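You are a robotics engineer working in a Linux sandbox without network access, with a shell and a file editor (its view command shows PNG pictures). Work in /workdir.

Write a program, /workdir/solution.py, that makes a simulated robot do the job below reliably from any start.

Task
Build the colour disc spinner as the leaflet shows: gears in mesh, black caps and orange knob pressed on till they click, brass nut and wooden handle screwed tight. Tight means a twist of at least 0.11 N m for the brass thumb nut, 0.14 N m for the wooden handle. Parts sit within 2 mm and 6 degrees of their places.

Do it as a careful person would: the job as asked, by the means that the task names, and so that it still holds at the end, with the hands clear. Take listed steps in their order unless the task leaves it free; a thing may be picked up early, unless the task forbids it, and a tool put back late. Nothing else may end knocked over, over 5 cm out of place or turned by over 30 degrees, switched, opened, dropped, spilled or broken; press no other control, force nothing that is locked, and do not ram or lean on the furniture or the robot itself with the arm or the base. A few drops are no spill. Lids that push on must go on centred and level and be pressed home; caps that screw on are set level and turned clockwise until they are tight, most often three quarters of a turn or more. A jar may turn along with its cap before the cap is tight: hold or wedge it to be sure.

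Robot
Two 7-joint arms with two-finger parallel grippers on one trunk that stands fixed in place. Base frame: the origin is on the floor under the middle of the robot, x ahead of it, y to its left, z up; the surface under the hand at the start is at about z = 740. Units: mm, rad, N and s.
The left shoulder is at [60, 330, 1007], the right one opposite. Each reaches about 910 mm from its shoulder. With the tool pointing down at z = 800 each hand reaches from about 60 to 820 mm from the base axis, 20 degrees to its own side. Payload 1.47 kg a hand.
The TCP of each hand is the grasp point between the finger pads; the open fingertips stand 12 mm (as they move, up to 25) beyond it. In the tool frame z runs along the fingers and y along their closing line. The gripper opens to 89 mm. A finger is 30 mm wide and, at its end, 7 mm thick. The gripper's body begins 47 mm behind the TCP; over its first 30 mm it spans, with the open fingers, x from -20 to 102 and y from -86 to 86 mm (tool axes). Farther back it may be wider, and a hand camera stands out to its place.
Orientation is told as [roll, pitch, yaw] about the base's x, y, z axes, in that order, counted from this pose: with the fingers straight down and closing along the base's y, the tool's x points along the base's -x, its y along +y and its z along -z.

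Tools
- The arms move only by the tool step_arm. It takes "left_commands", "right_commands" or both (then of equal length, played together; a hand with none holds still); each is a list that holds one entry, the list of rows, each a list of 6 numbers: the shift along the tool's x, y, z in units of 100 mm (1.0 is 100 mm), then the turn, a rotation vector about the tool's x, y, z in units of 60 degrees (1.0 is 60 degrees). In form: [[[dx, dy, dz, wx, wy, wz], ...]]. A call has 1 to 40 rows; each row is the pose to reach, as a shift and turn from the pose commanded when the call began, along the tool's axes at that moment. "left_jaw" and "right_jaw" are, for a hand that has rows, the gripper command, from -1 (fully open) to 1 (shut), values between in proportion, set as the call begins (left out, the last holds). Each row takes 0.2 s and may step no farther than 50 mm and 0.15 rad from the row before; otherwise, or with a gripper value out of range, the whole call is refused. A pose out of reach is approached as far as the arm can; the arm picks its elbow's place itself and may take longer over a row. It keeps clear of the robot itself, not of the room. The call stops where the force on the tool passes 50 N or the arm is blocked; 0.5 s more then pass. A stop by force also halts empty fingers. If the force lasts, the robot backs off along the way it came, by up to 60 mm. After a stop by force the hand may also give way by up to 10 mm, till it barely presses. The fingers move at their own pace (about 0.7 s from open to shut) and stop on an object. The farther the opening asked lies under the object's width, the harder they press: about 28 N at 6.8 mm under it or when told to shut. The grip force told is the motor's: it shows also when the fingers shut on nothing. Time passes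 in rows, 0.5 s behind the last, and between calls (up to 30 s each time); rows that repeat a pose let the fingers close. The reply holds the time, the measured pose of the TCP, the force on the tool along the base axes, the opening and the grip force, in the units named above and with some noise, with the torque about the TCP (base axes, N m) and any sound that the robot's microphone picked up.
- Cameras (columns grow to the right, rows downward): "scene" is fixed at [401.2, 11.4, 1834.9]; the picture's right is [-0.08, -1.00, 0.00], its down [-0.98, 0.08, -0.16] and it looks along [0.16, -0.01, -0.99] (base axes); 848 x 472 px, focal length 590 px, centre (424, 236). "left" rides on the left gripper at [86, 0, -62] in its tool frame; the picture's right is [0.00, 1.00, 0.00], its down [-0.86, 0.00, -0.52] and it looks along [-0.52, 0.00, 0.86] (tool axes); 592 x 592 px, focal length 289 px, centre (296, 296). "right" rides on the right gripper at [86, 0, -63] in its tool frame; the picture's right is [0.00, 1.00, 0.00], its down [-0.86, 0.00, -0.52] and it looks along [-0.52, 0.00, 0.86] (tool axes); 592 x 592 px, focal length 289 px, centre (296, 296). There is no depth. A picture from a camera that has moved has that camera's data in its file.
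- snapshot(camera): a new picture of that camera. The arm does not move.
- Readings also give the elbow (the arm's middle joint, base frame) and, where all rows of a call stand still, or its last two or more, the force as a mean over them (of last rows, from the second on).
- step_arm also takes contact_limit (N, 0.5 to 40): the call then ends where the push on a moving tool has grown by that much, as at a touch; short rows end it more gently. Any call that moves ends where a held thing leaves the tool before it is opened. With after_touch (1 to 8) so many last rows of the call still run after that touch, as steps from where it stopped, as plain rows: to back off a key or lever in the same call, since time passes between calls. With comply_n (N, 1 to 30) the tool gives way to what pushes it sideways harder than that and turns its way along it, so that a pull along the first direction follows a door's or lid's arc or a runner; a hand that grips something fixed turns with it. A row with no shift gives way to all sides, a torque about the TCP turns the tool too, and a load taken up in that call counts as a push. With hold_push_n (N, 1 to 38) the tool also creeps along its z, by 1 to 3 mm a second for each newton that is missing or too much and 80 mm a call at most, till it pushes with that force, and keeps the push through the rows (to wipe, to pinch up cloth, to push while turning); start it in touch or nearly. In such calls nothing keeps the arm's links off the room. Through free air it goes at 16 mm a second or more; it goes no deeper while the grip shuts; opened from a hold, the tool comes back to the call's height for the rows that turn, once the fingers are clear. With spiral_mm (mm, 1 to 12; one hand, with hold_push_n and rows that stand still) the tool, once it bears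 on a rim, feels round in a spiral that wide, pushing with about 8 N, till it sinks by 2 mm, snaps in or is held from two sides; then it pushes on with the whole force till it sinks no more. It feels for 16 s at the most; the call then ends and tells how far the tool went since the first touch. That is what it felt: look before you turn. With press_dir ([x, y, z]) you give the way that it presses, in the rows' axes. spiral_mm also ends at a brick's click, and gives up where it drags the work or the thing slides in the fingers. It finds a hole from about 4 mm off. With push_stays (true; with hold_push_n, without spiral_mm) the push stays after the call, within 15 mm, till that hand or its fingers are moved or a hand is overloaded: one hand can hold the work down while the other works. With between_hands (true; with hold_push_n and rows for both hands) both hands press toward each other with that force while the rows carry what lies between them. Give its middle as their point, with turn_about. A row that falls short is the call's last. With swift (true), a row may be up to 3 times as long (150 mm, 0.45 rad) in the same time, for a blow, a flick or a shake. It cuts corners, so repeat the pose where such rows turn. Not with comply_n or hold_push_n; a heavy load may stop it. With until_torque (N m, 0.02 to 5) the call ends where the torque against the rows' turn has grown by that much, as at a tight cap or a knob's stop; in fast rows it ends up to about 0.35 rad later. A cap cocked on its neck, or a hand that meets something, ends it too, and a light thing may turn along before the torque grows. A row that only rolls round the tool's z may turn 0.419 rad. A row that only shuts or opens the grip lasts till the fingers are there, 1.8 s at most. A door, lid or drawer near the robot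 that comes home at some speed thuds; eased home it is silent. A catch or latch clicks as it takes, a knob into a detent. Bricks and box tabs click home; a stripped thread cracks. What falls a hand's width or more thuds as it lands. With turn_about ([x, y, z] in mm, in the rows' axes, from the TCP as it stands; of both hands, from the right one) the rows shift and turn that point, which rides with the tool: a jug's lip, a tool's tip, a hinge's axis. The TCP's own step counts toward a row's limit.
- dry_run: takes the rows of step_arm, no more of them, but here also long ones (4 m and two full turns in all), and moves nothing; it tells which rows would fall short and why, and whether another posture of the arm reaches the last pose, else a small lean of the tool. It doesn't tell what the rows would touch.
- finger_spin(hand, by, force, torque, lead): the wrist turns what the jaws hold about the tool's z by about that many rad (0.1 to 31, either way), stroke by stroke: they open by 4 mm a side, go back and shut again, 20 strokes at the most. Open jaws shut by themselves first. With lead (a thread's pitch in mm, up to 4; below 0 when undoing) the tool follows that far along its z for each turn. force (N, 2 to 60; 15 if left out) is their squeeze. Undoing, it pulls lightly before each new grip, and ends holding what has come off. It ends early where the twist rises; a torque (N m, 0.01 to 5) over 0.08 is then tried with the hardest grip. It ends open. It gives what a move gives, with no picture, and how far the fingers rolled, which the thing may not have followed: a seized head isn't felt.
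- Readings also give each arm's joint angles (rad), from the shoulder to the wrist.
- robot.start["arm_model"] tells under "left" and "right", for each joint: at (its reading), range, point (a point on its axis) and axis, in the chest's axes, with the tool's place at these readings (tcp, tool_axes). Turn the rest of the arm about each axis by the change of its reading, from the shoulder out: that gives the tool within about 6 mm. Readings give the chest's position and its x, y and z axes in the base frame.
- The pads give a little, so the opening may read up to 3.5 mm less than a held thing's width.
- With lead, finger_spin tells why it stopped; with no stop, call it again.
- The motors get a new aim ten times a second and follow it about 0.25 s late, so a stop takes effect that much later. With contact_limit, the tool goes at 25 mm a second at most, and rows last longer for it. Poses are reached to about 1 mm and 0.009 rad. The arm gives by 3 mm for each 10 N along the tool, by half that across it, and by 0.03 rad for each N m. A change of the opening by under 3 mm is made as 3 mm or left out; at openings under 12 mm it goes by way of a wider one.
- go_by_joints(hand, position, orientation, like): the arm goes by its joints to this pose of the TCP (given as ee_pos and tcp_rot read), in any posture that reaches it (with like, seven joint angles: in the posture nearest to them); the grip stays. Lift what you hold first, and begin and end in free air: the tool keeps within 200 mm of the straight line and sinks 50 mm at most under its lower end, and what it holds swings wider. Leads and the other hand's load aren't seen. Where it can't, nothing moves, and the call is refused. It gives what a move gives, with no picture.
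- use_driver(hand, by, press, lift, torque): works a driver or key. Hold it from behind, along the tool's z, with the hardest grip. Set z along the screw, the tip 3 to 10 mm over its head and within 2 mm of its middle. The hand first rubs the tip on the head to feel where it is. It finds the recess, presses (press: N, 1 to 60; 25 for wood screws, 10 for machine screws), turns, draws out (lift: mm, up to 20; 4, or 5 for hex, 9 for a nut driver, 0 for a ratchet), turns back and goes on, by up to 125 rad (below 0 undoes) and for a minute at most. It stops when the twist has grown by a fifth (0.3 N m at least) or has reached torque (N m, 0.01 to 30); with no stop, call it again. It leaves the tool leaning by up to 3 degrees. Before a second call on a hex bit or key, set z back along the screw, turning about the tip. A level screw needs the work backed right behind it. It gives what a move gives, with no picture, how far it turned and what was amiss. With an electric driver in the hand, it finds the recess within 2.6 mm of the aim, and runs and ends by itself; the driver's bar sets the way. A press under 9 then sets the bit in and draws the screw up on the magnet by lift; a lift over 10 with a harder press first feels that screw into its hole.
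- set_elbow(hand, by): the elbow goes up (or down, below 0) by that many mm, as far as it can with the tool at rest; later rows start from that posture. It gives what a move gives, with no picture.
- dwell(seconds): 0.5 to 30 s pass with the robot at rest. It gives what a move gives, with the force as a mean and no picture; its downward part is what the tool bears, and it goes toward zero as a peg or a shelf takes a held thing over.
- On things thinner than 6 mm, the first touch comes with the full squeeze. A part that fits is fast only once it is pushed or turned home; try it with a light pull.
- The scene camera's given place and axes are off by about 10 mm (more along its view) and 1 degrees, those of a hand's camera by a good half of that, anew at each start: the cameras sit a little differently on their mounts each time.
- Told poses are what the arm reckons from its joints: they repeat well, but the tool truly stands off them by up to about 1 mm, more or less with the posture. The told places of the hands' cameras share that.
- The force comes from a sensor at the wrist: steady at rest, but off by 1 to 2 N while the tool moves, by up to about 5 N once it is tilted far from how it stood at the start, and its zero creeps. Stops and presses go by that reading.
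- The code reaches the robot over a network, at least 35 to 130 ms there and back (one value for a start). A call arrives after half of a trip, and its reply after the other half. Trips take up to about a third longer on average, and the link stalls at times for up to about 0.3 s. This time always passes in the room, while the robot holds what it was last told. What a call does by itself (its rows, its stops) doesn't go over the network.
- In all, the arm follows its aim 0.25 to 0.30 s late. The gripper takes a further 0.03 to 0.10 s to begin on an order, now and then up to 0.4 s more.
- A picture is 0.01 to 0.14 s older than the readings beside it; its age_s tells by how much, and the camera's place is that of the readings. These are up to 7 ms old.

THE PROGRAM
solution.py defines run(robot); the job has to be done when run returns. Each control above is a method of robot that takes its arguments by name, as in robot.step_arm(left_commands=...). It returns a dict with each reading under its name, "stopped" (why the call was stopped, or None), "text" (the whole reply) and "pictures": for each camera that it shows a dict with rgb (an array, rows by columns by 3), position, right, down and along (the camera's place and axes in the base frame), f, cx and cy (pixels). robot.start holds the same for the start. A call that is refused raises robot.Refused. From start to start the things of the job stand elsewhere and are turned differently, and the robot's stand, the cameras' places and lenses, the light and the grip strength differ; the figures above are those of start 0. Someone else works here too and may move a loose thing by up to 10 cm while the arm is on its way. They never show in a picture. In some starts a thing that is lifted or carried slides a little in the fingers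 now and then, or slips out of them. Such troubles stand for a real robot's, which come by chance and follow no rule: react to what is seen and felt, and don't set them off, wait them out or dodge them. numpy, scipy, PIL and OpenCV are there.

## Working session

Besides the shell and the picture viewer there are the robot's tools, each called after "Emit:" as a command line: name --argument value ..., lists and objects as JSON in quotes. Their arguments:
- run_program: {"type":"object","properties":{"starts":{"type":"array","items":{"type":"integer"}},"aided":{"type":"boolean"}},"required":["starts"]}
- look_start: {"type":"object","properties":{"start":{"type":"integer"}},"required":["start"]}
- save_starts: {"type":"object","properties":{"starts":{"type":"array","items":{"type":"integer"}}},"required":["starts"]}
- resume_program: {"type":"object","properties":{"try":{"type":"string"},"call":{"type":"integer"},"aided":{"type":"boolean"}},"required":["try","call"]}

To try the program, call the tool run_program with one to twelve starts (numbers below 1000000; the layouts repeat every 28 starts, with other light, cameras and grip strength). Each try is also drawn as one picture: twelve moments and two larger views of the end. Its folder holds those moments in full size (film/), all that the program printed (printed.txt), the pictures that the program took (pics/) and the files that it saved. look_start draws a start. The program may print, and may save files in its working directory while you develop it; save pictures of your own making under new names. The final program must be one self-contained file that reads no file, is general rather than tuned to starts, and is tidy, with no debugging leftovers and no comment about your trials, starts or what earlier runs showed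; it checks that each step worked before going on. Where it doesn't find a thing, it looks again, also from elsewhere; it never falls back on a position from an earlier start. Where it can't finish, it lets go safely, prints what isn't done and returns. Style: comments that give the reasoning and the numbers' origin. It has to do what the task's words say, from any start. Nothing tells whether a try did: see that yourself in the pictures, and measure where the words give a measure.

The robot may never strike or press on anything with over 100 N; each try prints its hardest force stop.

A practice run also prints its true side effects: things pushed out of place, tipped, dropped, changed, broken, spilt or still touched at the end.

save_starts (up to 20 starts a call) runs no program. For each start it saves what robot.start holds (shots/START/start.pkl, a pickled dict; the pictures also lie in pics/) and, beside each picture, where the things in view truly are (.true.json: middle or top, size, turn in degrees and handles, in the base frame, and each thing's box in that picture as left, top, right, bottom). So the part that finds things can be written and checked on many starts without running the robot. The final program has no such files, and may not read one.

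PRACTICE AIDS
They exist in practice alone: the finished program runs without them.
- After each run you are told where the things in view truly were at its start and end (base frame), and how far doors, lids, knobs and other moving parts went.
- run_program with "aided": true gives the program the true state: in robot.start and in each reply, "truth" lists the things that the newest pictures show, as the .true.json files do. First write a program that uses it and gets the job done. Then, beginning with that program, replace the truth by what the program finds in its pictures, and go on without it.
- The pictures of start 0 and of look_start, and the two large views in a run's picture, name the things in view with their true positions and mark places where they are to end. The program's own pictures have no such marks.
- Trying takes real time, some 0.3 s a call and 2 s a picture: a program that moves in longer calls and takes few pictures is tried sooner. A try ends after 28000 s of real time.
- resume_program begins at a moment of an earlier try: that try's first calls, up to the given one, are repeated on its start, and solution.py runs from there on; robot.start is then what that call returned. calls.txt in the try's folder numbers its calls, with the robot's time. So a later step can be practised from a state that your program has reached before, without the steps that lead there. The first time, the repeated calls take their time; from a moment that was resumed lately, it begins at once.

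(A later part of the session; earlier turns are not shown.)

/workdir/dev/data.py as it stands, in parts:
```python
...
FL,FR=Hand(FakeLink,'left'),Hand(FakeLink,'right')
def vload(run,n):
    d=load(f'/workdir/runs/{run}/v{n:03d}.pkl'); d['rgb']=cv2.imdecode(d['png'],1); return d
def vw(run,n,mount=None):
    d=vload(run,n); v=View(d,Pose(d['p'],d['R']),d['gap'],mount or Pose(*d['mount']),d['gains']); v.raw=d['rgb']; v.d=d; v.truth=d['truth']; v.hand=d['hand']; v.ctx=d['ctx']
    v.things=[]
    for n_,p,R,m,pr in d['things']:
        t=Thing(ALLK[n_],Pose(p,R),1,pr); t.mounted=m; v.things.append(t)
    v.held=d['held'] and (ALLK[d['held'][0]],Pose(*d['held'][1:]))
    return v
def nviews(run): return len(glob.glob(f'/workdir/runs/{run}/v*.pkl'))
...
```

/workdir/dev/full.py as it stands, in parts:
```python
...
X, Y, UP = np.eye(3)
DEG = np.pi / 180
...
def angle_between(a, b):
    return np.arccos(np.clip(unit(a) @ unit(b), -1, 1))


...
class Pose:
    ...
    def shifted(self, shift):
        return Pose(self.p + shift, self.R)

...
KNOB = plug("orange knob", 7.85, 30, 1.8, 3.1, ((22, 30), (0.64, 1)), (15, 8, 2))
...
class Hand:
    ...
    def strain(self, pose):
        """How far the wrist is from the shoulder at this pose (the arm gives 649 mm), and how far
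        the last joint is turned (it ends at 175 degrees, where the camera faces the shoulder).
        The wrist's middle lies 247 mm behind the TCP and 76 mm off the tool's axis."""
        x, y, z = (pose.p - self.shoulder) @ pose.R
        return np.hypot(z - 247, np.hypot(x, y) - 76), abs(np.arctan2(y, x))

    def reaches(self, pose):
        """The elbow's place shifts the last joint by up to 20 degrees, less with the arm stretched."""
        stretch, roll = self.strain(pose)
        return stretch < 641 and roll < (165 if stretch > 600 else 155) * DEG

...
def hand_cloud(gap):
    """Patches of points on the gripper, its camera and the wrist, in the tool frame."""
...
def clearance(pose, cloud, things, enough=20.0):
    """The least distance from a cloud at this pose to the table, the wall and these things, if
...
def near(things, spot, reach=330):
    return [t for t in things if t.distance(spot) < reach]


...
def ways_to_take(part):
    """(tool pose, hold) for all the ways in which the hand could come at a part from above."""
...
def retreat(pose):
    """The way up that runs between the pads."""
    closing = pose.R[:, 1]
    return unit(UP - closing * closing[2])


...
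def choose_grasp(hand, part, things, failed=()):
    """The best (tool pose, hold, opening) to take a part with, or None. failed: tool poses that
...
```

```bash
cd /workdir; cat src/30_shapes.py src/50_hand.py; cat dev/data.py; cat dev/x_drop.py
```

```text
# ---------------------------------------------------------------------------------------------
# The kit's shapes, and fitting their edges to pictures
# ---------------------------------------------------------------------------------------------

def circle(r, z, x=0.0, spacing=1.6):
    """Points and tangents (rows of 6) along a level circle."""
    a = np.linspace(0, 2 * np.pi, int(np.clip(2 * np.pi * r / spacing, 20, 120)), endpoint=False)
    return np.c_[r * heading(a) + vec(x, 0, z), heading(a + np.pi / 2)]


def line(a, b, spacing=1.6):
    """Points and tangents along a straight edge, short of its corners."""
    a, b = np.array(a, float), np.array(b, float)
    count = max(1, int(norm(b - a) / spacing))
    t = (np.arange(count)[:, None] + 1) / (count + 1)
    return np.c_[a + (b - a) * t, np.tile(unit(b - a), (count, 1))]


def rectangle(x, y, z, spacing=1.6):
    corners = [(x, y, z), (-x, y, z), (-x, -y, z), (x, -y, z)]
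    return np.vstack([line(corners[i - 1], corners[i], spacing) for i in range(4)])


def teeth(count, z, flank, phase=0.0):
    """The outline of a gear's face. flank: (radius, half width) from a tooth's root to its tip;
    one tooth points along x (plus phase)."""
    root, half = flank[0]
    one = [line((r0, s * w0, z), (r1, s * w1, z), 1.3)
           for (r0, w0), (r1, w1) in zip(flank, flank[1:]) for s in (1, -1)]
    a = np.pi / count
    one.append(np.r_[np.hypot(root, half) * heading(a) + z * UP, heading(a + np.pi / 2)][None])
    one = np.vstack(one).reshape(-1, 2, 3)
    return np.vstack([(one @ turn(UP * (phase + 2 * a * k)).T).reshape(-1, 6)
                      for k in range(count)])


class Shape:
    """A rigid part in its own frame: z up as it sits in the spinner, the origin in the middle of
    its underside. drums give outlines that depend on the line of sight; blocks only hide; a
    rounded rim shows only where it is the outline, on the side away from the eye."""

    def __init__(self, drums, creases, blocks=(), rim=np.zeros((0, 6))):
        self.drums, self.creases, self.solids = drums, np.vstack(creases), [*drums, *blocks]
        self.rim = rim
        self.hull = np.vstack([self.creases] + [circle(d.r, z, d.x) for d in self.solids if isinstance(d, Drum)
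                                                for z in (d.z0, d.z1)])[:, :3]

    def edges(self, pose, view, others=()):
        """The edge points and tangents, in the room, that this view shows. others: (shape, pose)
        of things that may stand in front."""
        eye = pose.local(view.camera.p)
        rows = [self.creases, self.rim[(self.rim[:, :2] * (eye - self.rim[:, :3])[:, :2]).sum(1) < 0]]
        for d in self.drums:
            away = np.hypot(eye[0] - d.x, eye[1])
            if away > d.r:
                for s in (1, -1):
                    a = np.arctan2(eye[1], eye[0] - d.x) + s * np.arccos(d.r / away)
                    foot = d.r * heading(a) + vec(d.x, 0, 0)
                    rows.append(line(foot + d.z0 * UP, foot + d.z1 * UP,
                                     1.6 * norm(eye) / max(away, 0.2 * norm(eye))))
        rows = np.vstack(rows)
        rows = rows[~self.hides(eye, rows[:, :3])]
        points, tangents = pose @ rows[:, :3], rows[:, 3:] @ pose.R.T
        ok = view.sees(points)
        for shape, place in others:
            ok &= ~shape.hides(place.local(view.camera.p), place.local(points))
        return points[ok], tangents[ok]

    def hides(self, eye, points):
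        return np.any([solid.hides(eye, points) for solid in self.solids], 0)

    def distance(self, points):
        return np.min([solid.distance(points) for solid in self.solids], 0)


class Group:
    """Several shapes that are fitted as one. members: (shape, pose within the group)."""

    def __init__(self, members):
        self.members = members

    def edges(self, pose, view, others=()):
        placed = [(shape, pose @ place) for shape, place in self.members]
        edges = [shape.edges(place, view, [*placed[:i], *placed[i + 1:], *others])
                 for i, (shape, place) in enumerate(placed)]
        return tuple(np.vstack(rows) for rows in zip(*edges))


class Fit:
    """A fitted pose. score is the share of the shape's edges that the pictures bear out, weakest
    that share on its worst side: the corner of a board can pass for half of a part, no more."""

    def __init__(self, pose, spokes=np.zeros((0, 3)), quality=np.zeros(0)):
        self.pose, self.score = pose, quality.sum() / (len(quality) + 10)
        sides = unit(flat(spokes)) @ heading(np.arange(8) * np.pi / 4).T > 0.6
        self.weakest = ((quality @ sides + 5 * self.score) / (sides.sum(0) + 5)).min()


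def fit(shape, pose, views, spread, reaches=(3, 2, 1.5, 1), others=(), frame=np.eye(3),
        pivot=vec(0, 0, 0)):
    """Moves a shape till its edges lie on those in the pictures (robust Gauss-Newton).
    spread: how far the pose may be off, as 3 shifts and 3 turns about the shape's point pivot,
    along the axes of frame."""
    slack = 0.5 if len(views) > 1 else 0.1            # pixels by which a whole picture may be off
    stiffness = 1 / np.r_[spread, np.full(2 * len(views), slack)] ** 2
    x = np.zeros(len(stiffness))
    for reach in (*reaches, None):
        rows, offsets, strengths, spokes = [], [], [], []
        for i, view in enumerate(views):
            points, tangents = shape.edges(pose, view, others)
            if len(points) < 5:
                continue
            pixels, normals, slope = view.across(points, tangents)
            offset, strength = view.find_edges(pixels + x[6 + 2 * i:8 + 2 * i], normals, reach or 1.5)
            J = np.zeros((len(points), len(x)))
            J[:, :6] = np.c_[slope @ frame, np.cross(points - pose @ pivot, slope) @ frame]
            J[:, 6 + 2 * i:8 + 2 * i] = normals
            rows.append(J), offsets.append(offset), strengths.append(strength)
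            spokes.append(points - pose @ pivot)
        if not rows:
            return Fit(pose)
        J, offset = np.vstack(rows), np.concatenate(offsets)
        clear = clearness(np.concatenate(strengths))
        if reach is None:
            return Fit(pose, np.vstack(spokes), clear * np.exp(-(offset / 0.9) ** 2))
        d = np.zeros(len(x))
        for scale in (reach, reach / 2, reach / 3):
            # Neighbouring points err alike, so each counts as if it were good to a pixel only.
            w = clear / (1 + ((offset - J @ d) / scale) ** 2) ** 2
            d = np.linalg.solve(J.T @ (J * w[:, None]) + np.diag(stiffness),
                                J.T @ (w * offset) - stiffness * x)
        x += d
        pose = pose.turned(frame @ d[3:6], pose @ pivot).shifted(frame @ d[:3])


CELLS = grid((11, 11, 0), 1)[:, :2]


def paint(shape, pose, shifts, views, colours, others=()):
    """For each shift of a shape: how well these colours fill its outline, and end there."""
    low, high = shape.hull.min(0), shape.hull.max(0)
    middle, cell = pose @ ((low + high) / 2), (high - low).max() / 15
    total, count = np.zeros(len(shifts)), 0.1
    for view in views:
        eye = view.camera.p
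        points = middle + cell * CELLS @ np.linalg.svd([middle - eye])[2][1:]
        inside = shape.hides(pose.local(eye), pose.local(2 * points - eye))
        near = cv2.dilate(np.uint8(inside).reshape(23, 23), np.ones((5, 5), np.uint8)).ravel() > 0
        points, inside = points[near], inside[near]
        seen = view.sample(view.project(points), view.open_pixels) > 0.5
        for other, place in others:       # they hide a cell if they hide what is well in front of it
            seen &= ~other.hides(place.local(eye), place.local(points + unit(eye - points) * 6 * cell))
        if (seen & inside).any() and (seen & ~inside).any():
            points, inside, weight = points[seen], inside[seen], seen.mean()
            shares = np.where(inside, 1 / inside.sum(), -1 / (~inside).sum())
            total += weight * (view.tint(colours).take(view.indices(points, shifts)) @ shares)
            count += weight
    return total / count


def search(shape, starts, shifts, views, keep=3, others=(), colours=None):
    """Tries each start pose at each shift against the pictures' edge maps and, if given, the
    colours. Gives the keep best poses (one for each start at most), for fit to go on from."""
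    found = []
    for pose in starts:
        score, count = np.zeros(len(shifts)), 10
        for view in views:
            points, tangents = shape.edges(pose, view, others)
            stride = len(points) // 90 + 1
            if len(points) >= 5:
                score += view.edge_support(points[::stride], tangents[::stride], shifts)
                count += len(points[::stride])
        score /= count
        if colours:
            score += paint(shape, pose, shifts, views, colours, others)
        found.append((score.max(), pose.shifted(shifts[score.argmax()])))
    return [pose for _, pose in sorted(found, key=lambda f: -f[0])[:keep]]


# ---------------------------------------------------------------------------------------------
# Moving a hand
# ---------------------------------------------------------------------------------------------

class Trouble(Exception):
    """A step did not work out; the message says what was seen or felt."""


class NoWay(Trouble):
    """The hand can't get to a pose; it has not moved toward it."""


def attitude(yaw, lean=0.0):
    """Tool axes with the fingers down. At yaw 0 the camera is on the robot's side of the hand;
    lean swings the fingers toward the heading yaw, which lowers the camera (below 0: raises it)."""
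    return turn(UP * yaw) @ turn(-Y * lean) @ DOWN


def swing_and_yaw(R):
    """Splits tool axes into a yaw and, after it, the shortest swing away from straight down."""
    lean = swing(-UP, R[:, 2])
    return lean, bearing((turn(-lean) @ R @ DOWN)[:, 0])


class Link:
    """The robot, and its newest readings."""

    def __init__(self, robot):
        self.robot, self.readings, self.clicks = robot, robot.start, 0

    def call(self, name, **arguments):
        try:
            reply = getattr(self.robot, name)(**arguments)
        except self.robot.Refused as refusal:
            raise Trouble(f"{name} was refused: {refusal}") from refusal
        if "left_ee_pos" in reply:
            self.readings = reply
        self.clicks += sum("snap" in line or "click" in line
                          for line in reply["text"].splitlines() if line.startswith("heard"))
        return reply


class Hand:
    def __init__(self, link, name):
        self.link, self.name, self.side = link, name, 1 if name == "left" else -1
        self.shoulder = vec(60, 330 * self.side, 1007)
        self.mount, self.gains = MOUNT, 1.0
        self.part, self.hold = None, None             # what it carries, and how
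        # Rows count from the commanded pose, and the arm settles some 0.3 mm off that, anew at
        # each move. So the commanded pose is tracked (aim), and readings only nudge it.
        self.aim, self.doubt = self.pose, 1.0

    def reading(self, key):
        return np.array(self.link.readings[f"{self.name}_{key}"], float)

    @property
    def pose(self):
        return Pose(self.reading("ee_pos"),
                    Rotation.from_euler("xyz", self.reading("tcp_rot")).as_matrix() @ DOWN)

    @property
    def gap(self):
        return float(self.reading("finger_gap"))

    @property
    def force(self):
        return self.reading("contact_force")

    @property
    def lost_it(self):
        """The pads give by up to 3.5 mm; fingers that have shut farther are empty."""
        return self.gap < self.hold.width - 5

    def rows(self, poses):
        R = self.aim.R
        return {f"{self.name}_commands": [[
            np.r_[self.aim.local(q.p) / 100, turn_vector(R.T @ q.R) / (60 * DEG)].tolist()
            for q in poses]]}

    def play(self, poses, gap=None, **options):
        """One step_arm call through these poses. Gives why it was stopped, or None."""
        if gap is not None:
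            options[f"{self.name}_jaw"] = float(np.clip(1 - 2 * gap / WIDE, -1, 1))
        stopped = self.link.call("step_arm", **self.rows(poses), **options)["stopped"]
        goal, reached = poses[-1], self.pose
        off, askew = reached.p - goal.p, turn_vector(reached.R @ goal.R.T)
        if stopped or "hold_push_n" in options:
            self.aim, self.doubt = reached, 1.0
        elif "out of reach" in self.link.readings["text"] and (norm(off) > 2 or norm(askew) > DEG):
            self.aim, self.doubt, stopped = reached, 1.0, "out of reach"
        elif norm(goal.p - self.aim.p) > 1:
            self.doubt += (norm(goal.p - self.aim.p) / 150) ** 2 + 0.02
            gain = self.doubt / (self.doubt + 1)
            self.aim, self.doubt = goal.shifted(gain * off).turned(gain * askew), gain
        else:
            self.aim = goal
        return stopped

    def azimuth(self, p):
        return bearing(p - self.shoulder)

    def strain(self, pose):
        """How far the wrist is from the shoulder at this pose (the arm gives 649 mm), and how far
        the last joint is turned (it ends at 175 degrees, where the camera faces the shoulder).
        The wrist's middle lies 247 mm behind the TCP and 76 mm off the tool's axis."""
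        x, y, z = (pose.p - self.shoulder) @ pose.R
        return np.hypot(z - 247, np.hypot(x, y) - 76), abs(np.arctan2(y, x))

    def reaches(self, pose):
        """The elbow's place shifts the last joint by up to 20 degrees, less with the arm stretched."""
        stretch, roll = self.strain(pose)
        return stretch < 641 and roll < (165 if stretch > 600 else 155) * DEG

    def path(self, start, goal, step=48.0, wrist=None):
        """Poses on the straight line. The last joint can't pass the yaw at which the camera faces
        the shoulder, so given that joint's angle at the start (wrist), the yaw goes the way round
        that stays within its range; otherwise it goes the shorter way."""
        (lean0, yaw0), (lean1, yaw1) = swing_and_yaw(start.R), swing_and_yaw(goal.R)
        if wrist is None:
            yaw1 = yaw0 + wrap(yaw1 - yaw0)
        else:
            near = self.azimuth(start.p) + np.pi + self.side * wrist
            middle = self.azimuth(goal.p) + np.pi
            yaw0, yaw1 = near + wrap(yaw0 - near), middle + wrap(yaw1 - middle)
        count = int(np.ceil(max(norm(goal.p - start.p) / step, 1,
                                np.hypot(yaw1 - yaw0, norm(lean1 - lean0)) / 0.1,)))
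        return [Pose(start.p + (goal.p - start.p) * t,
                     turn(lean0 + (lean1 - lean0) * t) @ attitude(yaw0 + (yaw1 - yaw0) * t))
                for t in np.arange(1, count + 1) / count]

    def follow(self, poses, gap=None, **options):
        """Plays a path of any length, in calls that each turn by less than half a turn."""
        while poses:
            count = 1
            while (count < min(len(poses), 40)
                   and norm(turn_vector(self.aim.R.T @ poses[count].R)) < 2.6):
                count += 1
            stopped = self.play(poses[:count], gap, **options)
            if stopped:
                return stopped
            poses = poses[count:]
        return None

    def move(self, goal, gap=None, step=48.0, **options):
        return self.follow(self.path(self.aim, goal, step), gap, **options)

    def shift(self, by, gap=None, step=48.0, **options):
        return self.move(self.aim.shifted(by), gap, step, **options)

    def set_gap(self, gap):
        self.play([self.aim], gap)

    def shoot(self):
        picture = self.link.call("snapshot", camera=self.name)["pictures"][self.name]
        return picture, self.pose, self.gap

    def look(self):
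        return View(*self.shoot(), self.mount, self.gains)

    def use(self, control, **arguments):
        """A control that moves the arm by itself. Gives why it stopped."""
        stopped = self.link.call(control, hand=self.name, **arguments)["stopped"]
        self.aim, self.doubt = self.pose, 1.0
        return stopped or ""

    @property
    def twist(self):
        """The upper arm's turn: 0 when the elbow is straight over the line from the shoulder to
        the wrist. It creeps from move to move, till the elbow would hang out toward the wall."""
        return abs(self.reading("joint angles")[2])

    def untwist(self):
        """Puts the elbow back up, with the fingers down and in free air."""
        q, azimuth = self.reading("joint angles"), self.azimuth(self.pose.p)
        roll = wrap(swing_and_yaw(self.pose.R)[1] - azimuth - np.pi)
        like = [-self.side * azimuth, 1.9 - q[3], 0, q[3], 0, np.pi - 1.9, self.side * roll]
        with suppress(Trouble):                       # if it is refused, nothing has moved
            self.use("go_by_joints", position=self.pose.p.tolist(), like=np.float64(like).tolist(),
                     orientation=self.reading("tcp_rot").tolist())
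import sys,os,pickle,glob,json,time
os.environ['OPENBLAS_NUM_THREADS']='1'
sys.path.insert(0,'/workdir/dev')
from full import *
np.set_printoptions(precision=2,suppress=True,linewidth=200)
def rundir(k): return glob.glob(f'/workdir/runs/00[678]_start{k}')[0]
def load(f): return pickle.load(open(f,'rb'))
def mk(p,mount,gains=1.0): 
    v=View(p,Pose(p['p'],p['R']),p['gap'],mount,gains); v.raw=p['rgb']; v.hand=p['hand']; v.truth=p.get('truth'); return v
_M='/workdir/tmp/mounts.pkl'
MOUNTS=load(_M) if os.path.exists(_M) else {}
def survey_pics(k,h): return [load(f'{rundir(k)}/s_{h}_{i}.pkl') for i in range(6)]
def survey(k):
    out=[]
    for h in('left','right'):
        ps=survey_pics(k,h)[1:];g=white_balance(ps);out+=[mk(p,MOUNTS[k,h],g) for p in ps]
    return out
def truth0(k): return json.load(open(f'/workdir/shots/{k}/pics/000_scene.true.json'))['things']
def montage(ims,cols,out='/workdir/tmp/s.png'):
    h=max(m.shape[0] for m in ims);w=max(m.shape[1] for m in ims)
    W=np.zeros(((len(ims)+cols-1)//cols*h,cols*w,3),'u1')
    for i,m in enumerate(ims): W[i//cols*h:i//cols*h+m.shape[0],i%cols*w:i%cols*w+m.shape[1]]=m
    cv2.imwrite(out,W[:,:,::-1])
def crop(v,p,half,size,text=None,pts=None,gamma=1):
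    u=v.project(np.array(p,float)); s=size/(2*half)
    A=np.array([[-s,0,size/2+s*u[0]],[0,-s,size/2+s*u[1]]])
    m=cv2.warpAffine(np.asarray(v.raw,'u1'),A,(size,size),flags=cv2.INTER_CUBIC)
    if gamma!=1: m=(255*(m/255.)**gamma).astype('u1')
    if pts is not None:
        for P,col in pts:
            for q in v.project(P)@A[:,:2].T+A[:,2]: cv2.circle(m,(int(round(q[0]*4)),int(round(q[1]*4))),3,col,-1,cv2.LINE_AA,2)
    if text: cv2.putText(m,text,(1,10),0,.38,(0,255,255),1)
    return m
def campose(j): return Pose(j['position'],Rotation.from_matrix(np.array([j['right'],j['down'],j['along']]).T).as_matrix())
def _nom(h):
    ps=survey_pics(0,h); M=[Pose(p['p'],p['R']).inverse()@campose(p) for p in ps]
    return Pose(np.mean([m.p for m in M],0),Rotation.from_matrix([m.R for m in M]).mean().as_matrix())
NOM={h:_nom(h) for h in('left','right')}
def frompng(f,mount,gap):
    j=json.load(open(f[:-4]+'.json'));h='left' if 'left' in f else 'right';j['rgb']=cv2.imread(f)[:,:,::-1].copy()
    v=View(j,campose(j)@NOM[h].inverse(),gap,mount);v.raw=j['rgb'];v.hand=h;return v
def lastrun(k=None): return sorted(glob.glob('/workdir/runs/*_start'+('*' if k is None else str(k))))[-1]
KINDS={'white':WHITE,'grey':GREY,'cap':CAP,'knob':KNOB,'nut':NUT,'handle':HANDLE,'yellow':YELLOW,'red':RED,'green':GREEN,'rainbow':DISC,'base':BASE}
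def kindof(name):
    if 'board' in name: return None
    for k,K in KINDS.items():
        if k in name.split(): return K
def truths(k):
    """truth per thing, last seen in survey"""
    return truth0(k)
TRUTH=load('/workdir/tmp/truths.pkl')
def tr(k,name): return [t for t in TRUTH[k] if name in t['name']]
def kindof(name):
    if 'board' in name: return BOARD
    if 'tray' in name: return TRAY
    if 'shirt' in name: return SHIRT
    if 'leaflet' in name: return LEAFLET
    for k,K in KINDS.items():
        if k in name.split(): return K
def tks(k,K): return [t for t in TRUTH[k] if kindof(t['name']) is K]
def pmap(f,ks):
    from multiprocessing import Pool
    cv2.setNumThreads(1)
    with Pool(2) as p:
        for s in p.imap(f,ks): 
            if s: print(s,flush=True)
ALLK={K.name:K for K in(*KINDS.values(),BOARD,TRAY,SHIRT,LEAFLET)}
def furn(k): return [Thing(ALLK[n],Pose(p,R)) for n,p,R in load(f'/workdir/tmp/furn{k}.pkl')]
def err(k,t):
    q=min(tks(k,t.kind),key=lambda q:norm(t.middle-q['centre']))
    tl=t.pose.tilt/DEG;e=tl-q['tilt']
    if t.kind in(WHITE,GREY): e=min(tl,180-tl)-min(q['tilt'],180-q['tilt'])
    return norm(t.middle-q['centre']),e,q
def things(f): return [Thing(ALLK[n],Pose(p,R)) for n,p,R in load(f)]
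def overlay(t,V,half,size,n=3,text=''):
    c=t.middle;vs=sorted([v for v in V if v.sees(c[None],-5)[0]],key=lambda v:norm(v.camera.p-c))[:n]
    return [crop(v,c,half,size,text,[(t.kind.shape.edges(t.pose,v)[0],(255,0,255))]) for v in (vs*n)[:n]]
class FakeLink:
    readings={f'{h}_{k}':v for h,s in(('left',1),('right',-1)) for k,v in dict(ee_pos=[330,450*s,1000],tcp_rot=[0,0,2.6*s],finger_gap=88.8).items()}
    readings.update({'left_joint angles':[0]*7,'right_joint angles':[0]*7})
FL,FR=Hand(FakeLink,'left'),Hand(FakeLink,'right')
def vload(run,n):
    d=load(f'/workdir/runs/{run}/v{n:03d}.pkl'); d['rgb']=cv2.imdecode(d['png'],1); return d
def vw(run,n,mount=None):
    d=vload(run,n); v=View(d,Pose(d['p'],d['R']),d['gap'],mount or Pose(*d['mount']),d['gains']); v.raw=d['rgb']; v.d=d; v.truth=d['truth']; v.hand=d['hand']; v.ctx=d['ctx']
    v.things=[]
    for n_,p,R,m,pr in d['things']:
        t=Thing(ALLK[n_],Pose(p,R),1,pr); t.mounted=m; v.things.append(t)
    v.held=d['held'] and (ALLK[d['held'][0]],Pose(*d['held'][1:]))
    return v
def nviews(run): return len(glob.glob(f'/workdir/runs/{run}/v*.pkl'))
def runs(prefix): return sorted((os.path.basename(r) for r in glob.glob(f'/workdir/runs/{prefix}_start*')),key=lambda r:(r[:3],int(r.split('start')[1])))
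def full(v,ts=None):
    m=v.raw.copy()
    for sh,P in ts if ts is not None else [(t.kind.shape,t.pose) for t in v.things]+([(v.held[0].shape,v.tool@v.held[1])] if v.held else []):
        if (v.camera.local(P.p))[2]<20: continue
        for q in v.project(sh.edges(P,v)[0]): cv2.circle(m,(int(round(q[0])),int(round(q[1]))),0,(255,0,255),-1)
    return m

# ======== DEV ONLY: lets go of parts over the assembly, to practise finding them ========
_rng = np.random.default_rng(int(_time.time() * 1000) % 2**31)
_todo = [k for k in (CAP, KNOB, DISC, NUT) if _rng.random() < 0.75]
_aim = Job.aim_at
def aim_at(self, hand, x, yaw):
    kind = hand.part.kind
    if kind in _todo:
        _todo.remove(kind)
        pose = self.lookout(hand, x, yaw).shifted(vec(_rng.uniform(-35, 35), _rng.uniform(-50, 5), 0))
        while clearance(pose, self.cloud(hand, hand.hold.width + 14), self.things, 12) < 12:
            pose = pose.shifted(5 * UP)
        self.fly(hand, pose)
        hand.set_gap(hand.hold.width + 14)
        hand.play([hand.aim] * 5)
        hand.part, self.stale = None, True
        hand.look()
        raise Trouble(f"TEST DROP at {pose.p.round()} -> " + str([(q['centre'], q['tilt']) for q in _D['truth'] if kind.name.split()[-1] in q['name'] and 'board' not in q['name']]))
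    return _aim(self, hand, x, yaw)
Job.aim_at = aim_at
```

```bash
cd /workdir; W=230 dev/lg 023_start30 | awk '/=========== orange/{f=1} f' | head -70
```

```text
[ 568.4 #261] attempt =========== orange knob on the crank pin
[ 568.4 #261] inspect orange knob [ 773.84 -465.74  752.66] tilt 77 az 166 yaw 37.4 s=0.47 propped
[ 579.9 #266]   -> inspect orange knob [ 777.03 -467.65  748.34] tilt 90 az -14 yaw 76.5 s=0.55| true d=[0.03 0.35 0.34] tilt 90 yaw -103.0 foot 737.0 cpu 0.9
[ 579.9 #266] make_room orange knob [ 777.03 -467.65  748.34] tilt 90 az -14 yaw 76.5 s=0.55
[ 579.9 #266] push_away board [ 680.05 -337.15  748.  ] tilt 0 az 158 yaw 90.0 s=0.78
[ 598.9 #272] survey 
[ 631.8 #302]   -> survey 
[ 631.8 #302] inspect orange knob [ 775.73 -467.32  747.83] tilt 90 az -13 yaw 76.8 s=0.60
[ 648.0 #306]   -> inspect orange knob [ 777.13 -467.54  748.47] tilt 90 az -13 yaw 78.6 s=0.62| true d=[0.13 0.46 0.47] tilt 90 yaw -103.0 foot 737.0 cpu 0.8
[ 648.0 #306] make_room orange knob [ 777.13 -467.54  748.47] tilt 90 az -13 yaw 78.6 s=0.62
[ 648.0 #306] push_away tray [ 683.08 -585.94  752.5 ] tilt 0 az -105 yaw 0.1 s=0.74
[ 665.4 #311] survey 
[ 697.2 #340]   -> survey 
[ 697.2 #340] inspect orange knob [ 775.64 -466.71  747.81] tilt 90 az -13 yaw 76.9 s=0.52
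[ 714.5 #345]   -> inspect orange knob [ 776.99 -467.86  748.45] tilt 90 az -13 yaw 77.8 s=0.61| true d=[-0.01  0.14  0.45] tilt 90 yaw -103.0 foot 737.0 cpu 0.3
[ 714.5 #345] take right [ 772.31 -466.83  769.2 ] off-vertical 5 grip [-11.95   0.    19.78] slant [1.   0.   0.09] lean -5 cost 21.0 gap 26
[ 728.4 #352] stage {}
[ 740.1 #356] inspect orange knob [ 371.36 -260.49  748.05] tilt 90 az 100 yaw 172.4 s=0.61
[ 749.6 #361]   -> inspect orange knob [ 371.15 -260.09  748.27] tilt 90 az 100 yaw 10.1 s=0.48| true d=[ 0.15 -0.09  0.27] tilt 90 yaw 10.0 foot 737.0 cpu 0.3
[ 749.6 #361] take right [ 371.68 -263.07  769.09] off-vertical 0 grip [-12.     0.    20.82] slant [ 1.  0. -0.] lean 0.0 cost 21.0 gap 30
[ 764.1 #368] stage {}
[ 771.0 #372] inspect orange knob [ 370.2  -259.45  747.78] tilt 90 az 100 yaw -113.7 s=0.48
[ 780.0 #377]   -> inspect orange knob [ 369.77 -259.63  748.39] tilt 90 az 100 yaw 10.0 s=0.47| true d=[-0.23  0.37  0.39] tilt 90 yaw 10.0 foot 737.0 cpu 0.3
[ 780.0 #377] take right [ 370.31 -262.64  769.2 ] off-vertical 0 grip [-12.     0.    20.82] slant [ 1.  0. -0.] lean 0.0 cost 21.0 gap 30
[ 794.8 #384] stage {}
[ 801.4 #388] inspect orange knob [ 370.48 -260.41  748.39] tilt 90 az 100 yaw -46.3 s=0.47
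[ 810.3 #393]   -> inspect orange knob [ 370.21 -260.18  748.16] tilt 90 az 100 yaw 10.0 s=0.45| true d=[ 0.21 -0.18  0.16] tilt 90 yaw 10.0 foot 737.0 cpu 0.3
[ 810.3 #393] take right [ 370.75 -263.22  768.97] off-vertical 0 grip [-12.     0.    20.82] slant [ 1.  0. -0.] lean 0.0 cost 21.0 gap 30
[ 825.1 #400] stage {}
[ 831.9 #404] inspect orange knob [ 370.16 -260.    747.34] tilt 90 az 100 yaw 145.0 s=0.45
[ 841.3 #409]   -> inspect orange knob [ 368.79 -259.8   748.27] tilt 90 az 100 yaw 10.3 s=0.48| true d=[-0.21  0.2   0.27] tilt 90 yaw 10.0 foot 737.0 cpu 0.4
[ 841.3 #409] take right [ 369.33 -262.78  769.09] off-vertical 0 grip [-12.     0.    20.82] slant [ 1.  0. -0.] lean 0.0 cost 21.0 gap 30
[ 855.9 #416] stage {}
[ 862.6 #420] inspect orange knob [ 370.17 -260.41  748.06] tilt 90 az 100 yaw -170.2 s=0.48
[ 872.0 #425]   -> inspect orange knob [ 369.83 -260.32  748.25] tilt 90 az 100 yaw 10.0 s=0.47| true d=[-0.17 -0.32  0.25] tilt 90 yaw 10.0 foot 737.0 cpu 0.3
[ 872.0 #425] take right [ 370.36 -263.29  769.08] off-vertical 0 grip [-12.     0.    20.82] slant [ 1.  0. -0.] lean 0.0 cost 21.0 gap 30
[ 887.3 #432] stage {}
[ 893.9 #436] inspect orange knob [ 370.06 -260.03  747.95] tilt 90 az 100 yaw 10.2 s=0.47
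[ 903.4 #441]   -> inspect orange knob [ 369.72 -259.81  748.3 ] tilt 90 az 101 yaw 10.5 s=0.45| true d=[-0.28  0.19  0.3 ] tilt 90 yaw 10.0 foot 737.0 cpu 0.4
[ 903.4 #441] take right [ 370.27 -262.81  769.12] off-vertical 0 grip [-12.     0.    20.82] slant [ 1.  0. -0.] lean 0.0 cost 21.0 gap 30
[ 918.3 #448] stage {}
[ 925.0 #452] inspect orange knob [ 369.72 -259.8   747.5 ] tilt 90 az 100 yaw -124.8 s=0.45
[ 934.4 #457]   -> inspect orange knob [ 368.74 -260.12  748.18] tilt 90 az 101 yaw 10.5 s=0.46| true d=[-0.26 -0.12  0.18] tilt 90 yaw 10.0 foot 737.0 cpu 0.3
[ 934.4 #457] take right [ 369.29 -263.11  768.99] off-vertical 0 grip [-12.     0.    20.82] slant [ 1.  0. -0.] lean 0.0 cost 21.0 gap 30
[ 949.0 #464] stage {}
[ 955.8 #468] inspect orange knob [ 370.13 -259.82  747.88] tilt 90 az 100 yaw -80.1 s=0.46
[ 965.3 #473]   -> inspect orange knob [ 370.25 -259.19  748.26] tilt 90 az 100 yaw 10.0 s=0.47| true d=[ 0.25 -0.19  0.26] tilt 90 yaw 10.0 foot 737.0 cpu 0.4
[ 965.3 #473] take right [ 370.79 -262.19  769.08] off-vertical 0 grip [-12.     0.    20.82] slant [ 1.  0. -0.] lean 0.0 cost 21.0 gap 30
[ 980.2 #480] stage {}
[ 986.9 #484] inspect orange knob [ 370.6  -259.66  747.36] tilt 90 az 100 yaw 10.1 s=0.47
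[ 995.9 #489]   -> inspect orange knob [ 369.75 -259.42  748.36] tilt 90 az 100 yaw 10.0 s=0.45| true d=[-0.25  0.58  0.36] tilt 90 yaw 10.0 foot 737.0 cpu 0.4
[ 995.9 #489] take right [ 370.28 -262.41  769.18] off-vertical 0 grip [-12.     0.    20.82] slant [ 1.  0. -0.] lean 0.0 cost 21.0 gap 30
[1010.8 #496] stage {}
[1017.5 #500] inspect orange knob [ 370.6  -260.02  747.95] tilt 90 az 100 yaw -169.7 s=0.45
[1027.0 #505]   -> inspect orange knob [ 370.24 -259.88  748.16] tilt 90 az 100 yaw 10.3 s=0.46| true d=[0.24 0.12 0.16] tilt 90 yaw 10.0 foot 737.0 cpu 0.4
[1027.0 #505] take right [ 370.79 -262.89  768.98] off-vertical 0 grip [-12.     0.    20.82] slant [ 1.  0. -0.] lean 0.0 cost 21.0 gap 30
[1042.0 #512] stage {}
[1048.7 #516] inspect orange knob [ 370.46 -259.95  747.96] tilt 90 az 100 yaw -170.2 s=0.46
[1057.6 #521]   -> inspect orange knob [ 370.6  -259.66  748.19] tilt 90 az 100 yaw 9.8 s=0.48| true d=[-0.4   0.34  0.19] tilt 90 yaw 10.0 foot 737.0 cpu 0.4
[1057.6 #521] take right [ 371.13 -262.69  769.01] off-vertical 0 grip [-12.     0.    20.82] slant [ 1.  0. -0.] lean 0.0 cost 21.0 gap 30
[1072.4 #528] stage {}
[1079.1 #532] inspect orange knob [ 370.79 -260.09  747.79] tilt 90 az 100 yaw -124.9 s=0.48
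[1088.6 #537]   -> inspect orange knob [ 371.1  -259.66  748.31] tilt 90 az 100 yaw 10.0 s=0.48| true d=[0.1  0.34 0.31] tilt 90 yaw 10.0 foot 737.0 cpu 0.4
[1088.6 #537] take right [ 371.63 -262.64  769.13] off-vertical 0 grip [-12.     0.    20.82] slant [ 1.  0. -0.] lean 0.0 cost 21.0 gap 30
[1103.4 #544] stage {}
[1110.2 #548] inspect orange knob [ 370.05 -259.95  747.6 ] tilt 90 az 100 yaw 36.6 s=0.48
[1119.6 #553]   -> inspect orange knob [ 369.39 -259.94  748.3 ] tilt 90 az 100 yaw 10.4 s=0.45| true d=[0.39 0.06 0.3 ] tilt 90 yaw 10.0 foot 737.0 cpu 0.4
[1119.6 #553] take right [ 369.94 -262.93  769.12] off-vertical 0 grip [-12.     0.    20.82] slant [ 1.  0. -0.] lean 0.0 cost 21.0 gap 30
[1134.5 #560] stage {}
[1141.1 #564] inspect orange knob [ 370.44 -260.1   748.09] tilt 90 az 100 yaw -79.7 s=0.45
```

```bash
cd /workdir; ls dev tmp | head -80; cat dev/py; cat > tmp/k30.py <<'E'
from data import *
run='023_start30'
for n in range(nviews(run)):
    d=vload(run,n)
    if d['call']>361: break
v=vw(run,n)
for t in v.things: print(t.kind.name,t.pose.p,t.mounted)
part=[t for t in v.things if t.kind is KNOB][0]
hand=FR
things=v.things
around=near(things,part.middle)
ways=[w for w in ways_to_take(part) if w[1].cost<20]
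print(len(ways))
for pose,hold in sorted(ways,key=lambda w:w[1].cost+4*angle_between(w[0].axis,-UP)**2+6*abs(w[0].R[2,1]))[:25]:
    back=retreat(pose)
    print(round(hold.cost,1), round(hold.cost+4*angle_between(pose.axis,-UP)**2+6*abs(pose.R[2,1]),1),pose.p,round(hold.lean/DEG),'offv',round(angle_between(pose.axis,-UP)/DEG),hand.reaches(pose),hand.reaches(pose.shifted(45*back)),np.round(hand.strain(pose),2),[ (t.kind.name,round(clearance(pose,hand_cloud(hold.width+2),[t],5),1)) for t in around if clearance(pose,hand_cloud(hold.width+2),[t],5)<clearance(pose,hand_cloud(hold.width+2),[],5)], round(clearance(pose,hand_cloud(hold.width+2),[],5),2))
g=choose_grasp(hand,part,things); print(g[1].cost)
E
dev/py tmp/k30.py
```

```text
dev:
build.sh
data.py
debug.py
ed.py
full.py
ik.py
insp.py
lg
lib0.py
mk.sh
py
sheet.py
x2.py
x_drop.py
x_more.py
x_motion.py
x_vis.py
xb.sh

tmp:
a.png
a.py
all0.pkl
all1.pkl
all10.pkl
all11.pkl
all12.pkl
all13.pkl
all14.pkl
all15.pkl
all16.pkl
all17.pkl
all18.pkl
all19.pkl
all2.pkl
all20.pkl
all21.pkl
all22.pkl
all23.pkl
all24.pkl
all25.pkl
all26.pkl
all27.pkl
all3.pkl
all4.pkl
all5.pkl
all6.pkl
all7.pkl
all8.pkl
all9.pkl
arm.pkl
b.png
b.py
ba.py
ba2.py
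big0.pkl
big1.pkl
big10.pkl
big11.pkl
big12.pkl
big13.pkl
big14.pkl
big15.pkl
big16.pkl
big17.pkl
big18.pkl
big19.pkl
big2.pkl
big20.pkl
big21.pkl
big22.pkl
big23.pkl
big24.pkl
big25.pkl
big26.pkl
big27.pkl
big3.pkl
big4.pkl
big5.pkl
#!/bin/bash
cd /workdir; bash dev/build.sh; OPENBLAS_NUM_THREADS=1 PYTHONPATH=/workdir/dev:$PYTHONPATH timeout ${T:-500} python "$@"
base [369.91  -3.71 740.12] False
wooden handle [ 369.59 -125.71  762.12] True
tall grey spacer [369.82 -38.71 762.12] True
short white spacer [369.98  24.29 762.12] True
short white spacer [370.13  78.29 762.12] True
yellow double gear [369.91  24.38 772.14] True
green pinion [370.13  78.29 772.12] True
red crank gear [369.82 -38.71 782.12] True
black cap [369.82 -38.71 803.06] True
black cap [369.98  24.29 803.37] True
board [678.68 238.07 740.  ] False
board [ 680.66 -317.12  740.  ] False
leaflet [ 829.05 -121.58  740.  ] False
shirt [694.33 508.75 740.  ] False
rainbow disc [ 720.21 -277.2   755.51] False
brass nut [ 713.49 -424.67  755.9 ] False
orange knob [ 373.78 -274.86  748.25] False
5200
11.4 11.9 [ 369.22 -249.23  763.67] -70 offv 20 True True [261.38   1.25] [('wooden handle', np.float64(-9.8))] -5.41
11.4 11.9 [ 369.31 -249.73  762.26] -70 offv 20 True True [261.23   1.25] [('wooden handle', np.float64(-9.9))] -6.82
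11.4 11.9 [ 369.43 -250.4   760.38] -70 offv 20 True True [261.04   1.25] [('wooden handle', np.float64(-9.9))] -8.7
11.4 11.9 [ 369.13 -248.72  765.08] -70 offv 20 True True [261.53   1.25] [('wooden handle', np.float64(-9.6))] -4.0
11.5 12.0 [ 369.41 -250.29  766.49] -70 offv 20 True True [261.     1.25] [('wooden handle', np.float64(-9.9))] -2.59
11.6 12.1 [ 369.04 -248.22  766.49] -70 offv 20 True True [261.7    1.25] [('wooden handle', np.float64(-9.8))] -2.59
11.4 12.2 [ 368.99 -247.94  762.75] -65 offv 25 True True [269.51   1.19] [('wooden handle', np.float64(-9.8))] -6.78
11.4 12.2 [ 369.1  -248.56  761.39] -65 offv 25 True True [269.31   1.19] [('wooden handle', np.float64(-9.5))] -8.14
11.7 12.2 [ 369.35 -249.95  767.43] -70 offv 20 True True [261.12   1.25] [('wooden handle', np.float64(-9.9))] -1.65
11.5 12.2 [ 368.88 -247.32  764.11] -65 offv 25 True True [269.72   1.19] [('wooden handle', np.float64(-9.9))] -5.42
11.8 12.3 [ 369.21 -249.16  763.71] -70 offv 20 True True [261.4    1.25] [('wooden handle', np.float64(-9.8))] -5.37
11.8 12.3 [ 369.3  -249.66  762.3 ] -70 offv 20 True True [261.25   1.25] [('wooden handle', np.float64(-9.9))] -6.78
11.8 12.3 [ 369.39 -250.16  760.89] -70 offv 20 True True [261.11   1.25] [('wooden handle', np.float64(-9.9))] -8.19
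11.5 12.3 [ 369.14 -248.76  765.47] -65 offv 25 True True [269.11   1.2 ] [('wooden handle', np.float64(-9.7))] -4.06
11.8 12.3 [ 368.93 -247.59  762.3 ] -70 offv 20 True True [261.95   1.24] [('wooden handle', np.float64(-9.9))] -6.77
11.8 12.3 [ 369.02 -248.09  760.89] -70 offv 20 True True [261.8    1.24] [('wooden handle', np.float64(-9.8))] -8.19
11.8 12.3 [ 369.14 -248.77  759.01] -70 offv 20 True True [261.62   1.24] [] -10.07
11.8 12.3 [ 369.26 -249.44  757.13] -70 offv 20 True True [261.46   1.24] [] -11.95
11.8 12.3 [ 369.12 -248.65  765.12] -70 offv 20 True True [261.56   1.25] [('wooden handle', np.float64(-9.6))] -3.96
11.9 12.4 [ 368.84 -247.09  763.71] -70 offv 20 True True [262.1    1.24] [('wooden handle', np.float64(-9.8))] -5.36
12.1 12.4 [ 369.76 -252.27  765.91] -70 offv 15 True True [254.14   1.31] [('wooden handle', np.float64(-9.7))] -2.49
12.1 12.4 [ 369.46 -250.58  764.47] -70 offv 15 True True [254.58   1.31] [('wooden handle', np.float64(-9.7))] -3.94
12.1 12.4 [ 369.53 -250.96  763.02] -70 offv 15 True True [254.48   1.31] [('wooden handle', np.float64(-9.6))] -5.38
12.1 12.4 [ 369.62 -251.47  761.09] -70 offv 15 True True [254.35   1.31] [('wooden handle', np.float64(-9.8))] -7.32
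12.1 12.4 [ 369.71 -251.98  759.15] -70 offv 15 True True [254.24   1.31] [('wooden handle', np.float64(-9.9))] -9.25
21.0
```

```bash
cd /workdir; cat tmp/slips.py; cat dev/ed.py; for r in 019 020 021 022 023; do for d in runs/${r}_start*; do grep -H -B3 -E "!! (take|aim_at|stage|slide_on|carry_base|attempt)?.*(slipped|stopped on its way)" $d/log.txt >/dev/null; done; done; cat runs/02[123]_*/printed.txt | grep -v -E "^(wooden|tall|short|yellow|green|red|black|orange|rainbow|brass)[a-z ]* [0-9]+ " | sed -E 's/[-0-9.]+/N/g' | sort | uniq -c | sort -rn | head -50
```

```text
import glob,re,sys
for f in sorted(glob.glob('/workdir/runs/0[12]*_start*/log.txt')):
    if f.split('/')[3][:3]<sys.argv[1]: continue
    L=open(f).read().split('\n'); last=None; step=''
    for i,l in enumerate(L):
        if 'attempt ====' in l: step=l.split('= ')[1]
        if re.search(r'\] take(_base)? ',l): last=l
        if ('left the tool' in l and ' step ' in l) or ('!!' in l and ('slipped out' in l or 'has slid' in l) and '!! attempt' not in l):
            m=re.search(r'\[\s*(-?[\d.]+)\s+(-?[\d.]+)\s+(-?[\d.]+)\s*\]',l[14:])
            g=re.search(r'cost (\S+)',last or '')
            print(f.split('/')[3],step[:28].ljust(28),l[:14],'take',last[:14],last[14:].split('off')[0][:40],g and g.group(1),'|',m.group(0) if m else l[14:70])
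def sub(f,a,b,n=1):
    f='/workdir/'+('src/'+f if f[0].isdigit() else f)
    s=open(f).read(); assert a in s,(f,a); open(f,'w').write(s.replace(a,b,n))
def between(f,a,b,new):
    f='/workdir/'+('src/'+f if f[0].isdigit() else f)
    s=open(f).read(); i=s.index(a); j=s.index(b,i+1) if b else len(s); open(f,'w').write(s[:i]+new+s[j:])
     22 The spinner is builtN
     15 yellow double gear on the middle axle: it is nowhere to be seen
     12 short white spacer on the long axle: the left hand finds no free way to [N N N]
      9 wooden handle on the stud: it doesn't look as expected from over the grasp
      6 wooden handle on the stud: it isn't at [ N N  N]
      5 orange knob on the crank pin: it has slid in the fingers
      4 yellow double gear on the middle axle: it isn't at [N  N N]
      4 short white spacer on the long axle: the left hand was stopped on its way: stopped in row N (left hand): the held thing left the tool; the commanded pose is now the measured one
      3 wooden handle on the stud: the right hand was stopped on its way: stopped in row N (right hand): the held thing left the tool; the commanded pose is now the measured one
      3 wooden handle on the stud: the fingers shut to N mm instead of N mm
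      3 tall grey spacer on the first axle: it isn't at [N N N]
      2 yellow double gear on the middle axle: the left hand was stopped on its way: stopped in row N (left hand): the held thing left the tool; the commanded pose is now the measured one
      2 yellow double gear on the middle axle: it isn't at [N N N]
      2 wooden handle on the stud: it isn't at [N N N]
      2 tall grey spacer on the first axle: the left hand was stopped on its way: stopped in row N (left hand): the held thing left the tool; the commanded pose is now the measured one
      2 tall grey spacer on the first axle: it has slid in the fingers
      2 tall grey spacer on the first axle: it catches N mm over its place
      2 short white spacer on the middle axle: the left hand was stopped on its way: stopped in row N (left hand): the held thing left the tool; the commanded pose is now the measured one
      2 short white spacer on the long axle: it has slid in the fingers
      2 short white spacer on the long axle: it catches N mm over its place
      2 rainbow disc on the long axle: it slipped out of the fingers
      2 rainbow disc on the long axle: it isn't at [ N N  N]
      2 brass nut on the long axle: it has slid in the fingers
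      2 black cap on the middle axle: it has slid in the fingers
      1 yellow double gear on the middle axle: it slipped out of the fingers
      1 wooden handle on the stud: it has slid in the fingers
      1 tall grey spacer on the first axle: it doesn't look as expected from over the grasp
      1 short white spacer on the middle axle: it isn't at [ N N  N]
      1 short white spacer on the long axle: the fingers met something N mm short of the grasp
      1 red crank gear on the first axle: the left hand finds no free way to [N N N]
      1 red crank gear on the first axle: it has slid in the fingers
      1 rainbow disc on the long axle: the fingers shut to N mm instead of N mm
      1 rainbow disc on the long axle: it has slid in the fingers
      1 orange knob on the crank pin: it isn't at [ N N  N]
      1 orange knob on the crank pin: it doesn't look as expected from over the grasp
      1 green pinion on the long axle: the left hand was stopped on its way: stopped in row N (left hand): the held thing left the tool; the commanded pose is now the measured one
      1 green pinion on the long axle: it has slid in the fingers
      1 black cap on the middle axle: the right hand was stopped on its way: stopped in row N (right hand): the held thing left the tool; the commanded pose is now the measured one
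      1 black cap on the first axle: it isn't at [ N N  N]
      1 base: the right hand was stopped on its way: stopped in row N (right hand): the held thing left the tool; the commanded pose is now the measured one
      1 base: the left hand was stopped on its way: stopped in row N (left hand): the held thing left the tool; the commanded pose is now the measured one
      1 Stopped: yellow double gear on the middle axle could not be doneN Not done: yellow double gear on the middle axle, green pinion on the long axle, red crank gear on the first axle, black cap on the first axle, black cap on the middle axle, orange knob on the crank pin, rainbow disc on the long axle, brass nut on the long axleN
      1 Stopped: wooden handle on the stud could not be doneN Not done: wooden handle on the stud, tall grey spacer on the first axle, short white spacer on the middle axle, short white spacer on the long axle, yellow double gear on the middle axle, green pinion on the long axle, red crank gear on the first axle, black cap on the first axle, black cap on the middle axle, orange knob on the crank pin, rainbow disc on the long axle, brass nut on the long axleN
      1 Stopped: short white spacer on the long axle could not be doneN Not done: short white spacer on the long axle, yellow double gear on the middle axle, green pinion on the long axle, red crank gear on the first axle, black cap on the first axle, black cap on the middle axle, orange knob on the crank pin, rainbow disc on the long axle, brass nut on the long axleN
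      1 Stopped: orange knob on the crank pin could not be doneN Not done: orange knob on the crank pin, rainbow disc on the long axle, brass nut on the long axleN
```

```bash
cd /workdir; python tmp/slips.py 019 | grep -v "has slid" | cut -c1-170
```

```text
019_start14 tall grey spacer on the firs [ 291.7 #112]  take [ 277.2 #105]  take left [732.98 428.11 783.88]  1.0 | [459.3  91.4 856.4]
020_start0 short white spacer on the mi [ 459.8 #175]  take [ 447.4 #168]  take left [370.27 259.53 766.95]  3.5 | [357.6 221.2 857. ]
020_start0 orange knob on the crank pin [1077.2 #462]  take [1057.1 #453]  take right [ 330.14 -258.68  769.57]  12.8 | [ 368.3 -276.8  797.6]
020_start0 brass nut on the long axle   [1278.9 #558]  take [1265.7 #551]  take right [ 646.82 -417.35  783.54]  2.3 | [ 646.8 -417.   835.7]
020_start8 short white spacer on the lo [ 592.0 #235]  take [ 577.6 #228]  take left [564.65 323.04 783.09]  3.5 | [411.8 144.6 879.8]
021_start19 short white spacer on the mi [ 444.7 #183]  take [ 427.1 #175]  take left [512.57 300.46 768.77]  22.0 | [441.  280.5 858. ]
021_start2 yellow double gear on the mi [ 424.2 #181]  take [ 410.3 #174]  take left [370.3  258.98 787.05]  2.8 | [363.1 206.4 903. ]
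021_start2 rainbow disc on the long axl [1076.2 #521]  take [1055.8 #510]  take right [ 720.56 -275.95  785.24]  2.9 | [ 371.1 -260.7  797.3]
021_start2 rainbow disc on the long axl [1076.2 #521]  take [1055.8 #510]  take right [ 720.56 -275.95  785.24]  2.9 |   !! stage it slipped out of the fingers
021_start22 short white spacer on the lo [ 442.1 #189]  take [ 419.3 #181]  take left [760.55 181.63 767.19]  19.3 | [395.2 264.7 856.9]
021_start22 short white spacer on the lo [ 512.0 #233]  take [ 496.1 #224]  take left [379.66 416.62 767.11]  3.5 | [367.9 229.5 865.1]
021_start4 short white spacer on the lo [ 744.0 #325]  take [ 722.0 #316]  take left [375.08 270.89 770.1 ]  16.4 | [374.6 272.9 808.3]
021_start7 wooden handle on the stud    [ 184.5 #90]   take [ 169.4 #83] t ake right [ 369.77 -260.24  809.57]  -0.9 | [ 370.2 -258.3  899.8]
021_start7 rainbow disc on the long axl [1294.8 #588]  take [1284.4 #582]  take right [ 763.62 -225.46  785.61]  2.9 | [ 763.8 -225.5  827.9]
022_start13 wooden handle on the stud    [ 132.5 #72]   take [ 116.2 #65] t ake right [ 675.39 -273.07  786.8 ]  11.0 | [ 455.  -276.2  869.8]
022_start13 tall grey spacer on the firs [ 346.4 #150]  take [ 333.4 #143]  take left [592.96 390.85 784.07]  1.0 | [428.8  91.1 857.9]
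022_start15 tall grey spacer on the firs [ 286.4 #113]  take [ 273.5 #106]  take left [545.54 406.6  768.98]  13.7 | [499.1 371.5 858.5]
022_start15 short white spacer on the mi [ 502.6 #234]  take [ 487.4 #227]  take left [578.92 205.92 782.84]  3.5 | [418.2 197.3 857.2]
022_start20 base                         [  96.5 #52]   take [  54.6 #45] t ake_base  None | [548.4 -46.1 834.1]
022_start20 short white spacer on the lo [ 611.0 #265]  take [ 595.3 #257]  take left [581.12 378.89 767.02]  3.5 | [497.5 269.5 867.5]
022_start4 wooden handle on the stud    [ 262.3 #128]  take [ 248.0 #121]  take right [ 375.14 -262.34  771.26]  11.0 | [ 374.5 -272.9  812.5]
022_start4 yellow double gear on the mi [ 719.2 #318]  take [ 706.7 #312]  take left [732.52 218.78 803.18]  2.8 | [732.2 218.3 848.7]
023_start24 base                         [  98.7 #54]   take [  52.2 #45] t ake_base  None | [370.   -3.2 829.7]
023_start24 yellow double gear on the mi [ 580.5 #256]  take [ 564.3 #249]  take left [692.81 335.89 803.23]  2.8 | [362.7  69.5 902.2]
023_start38 green pinion on the long axl [ 487.8 #209]  take [ 469.3 #202]  take left [613.74 450.83 803.95]  -0.2 | [418.9 179.1 900.9]
023_start44 black cap on the middle axle [ 695.4 #323]  take [ 684.5 #316]  take right [ 810.77 -361.49  769.84]  22.4 | [ 700.  -336.9  858.8]
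```

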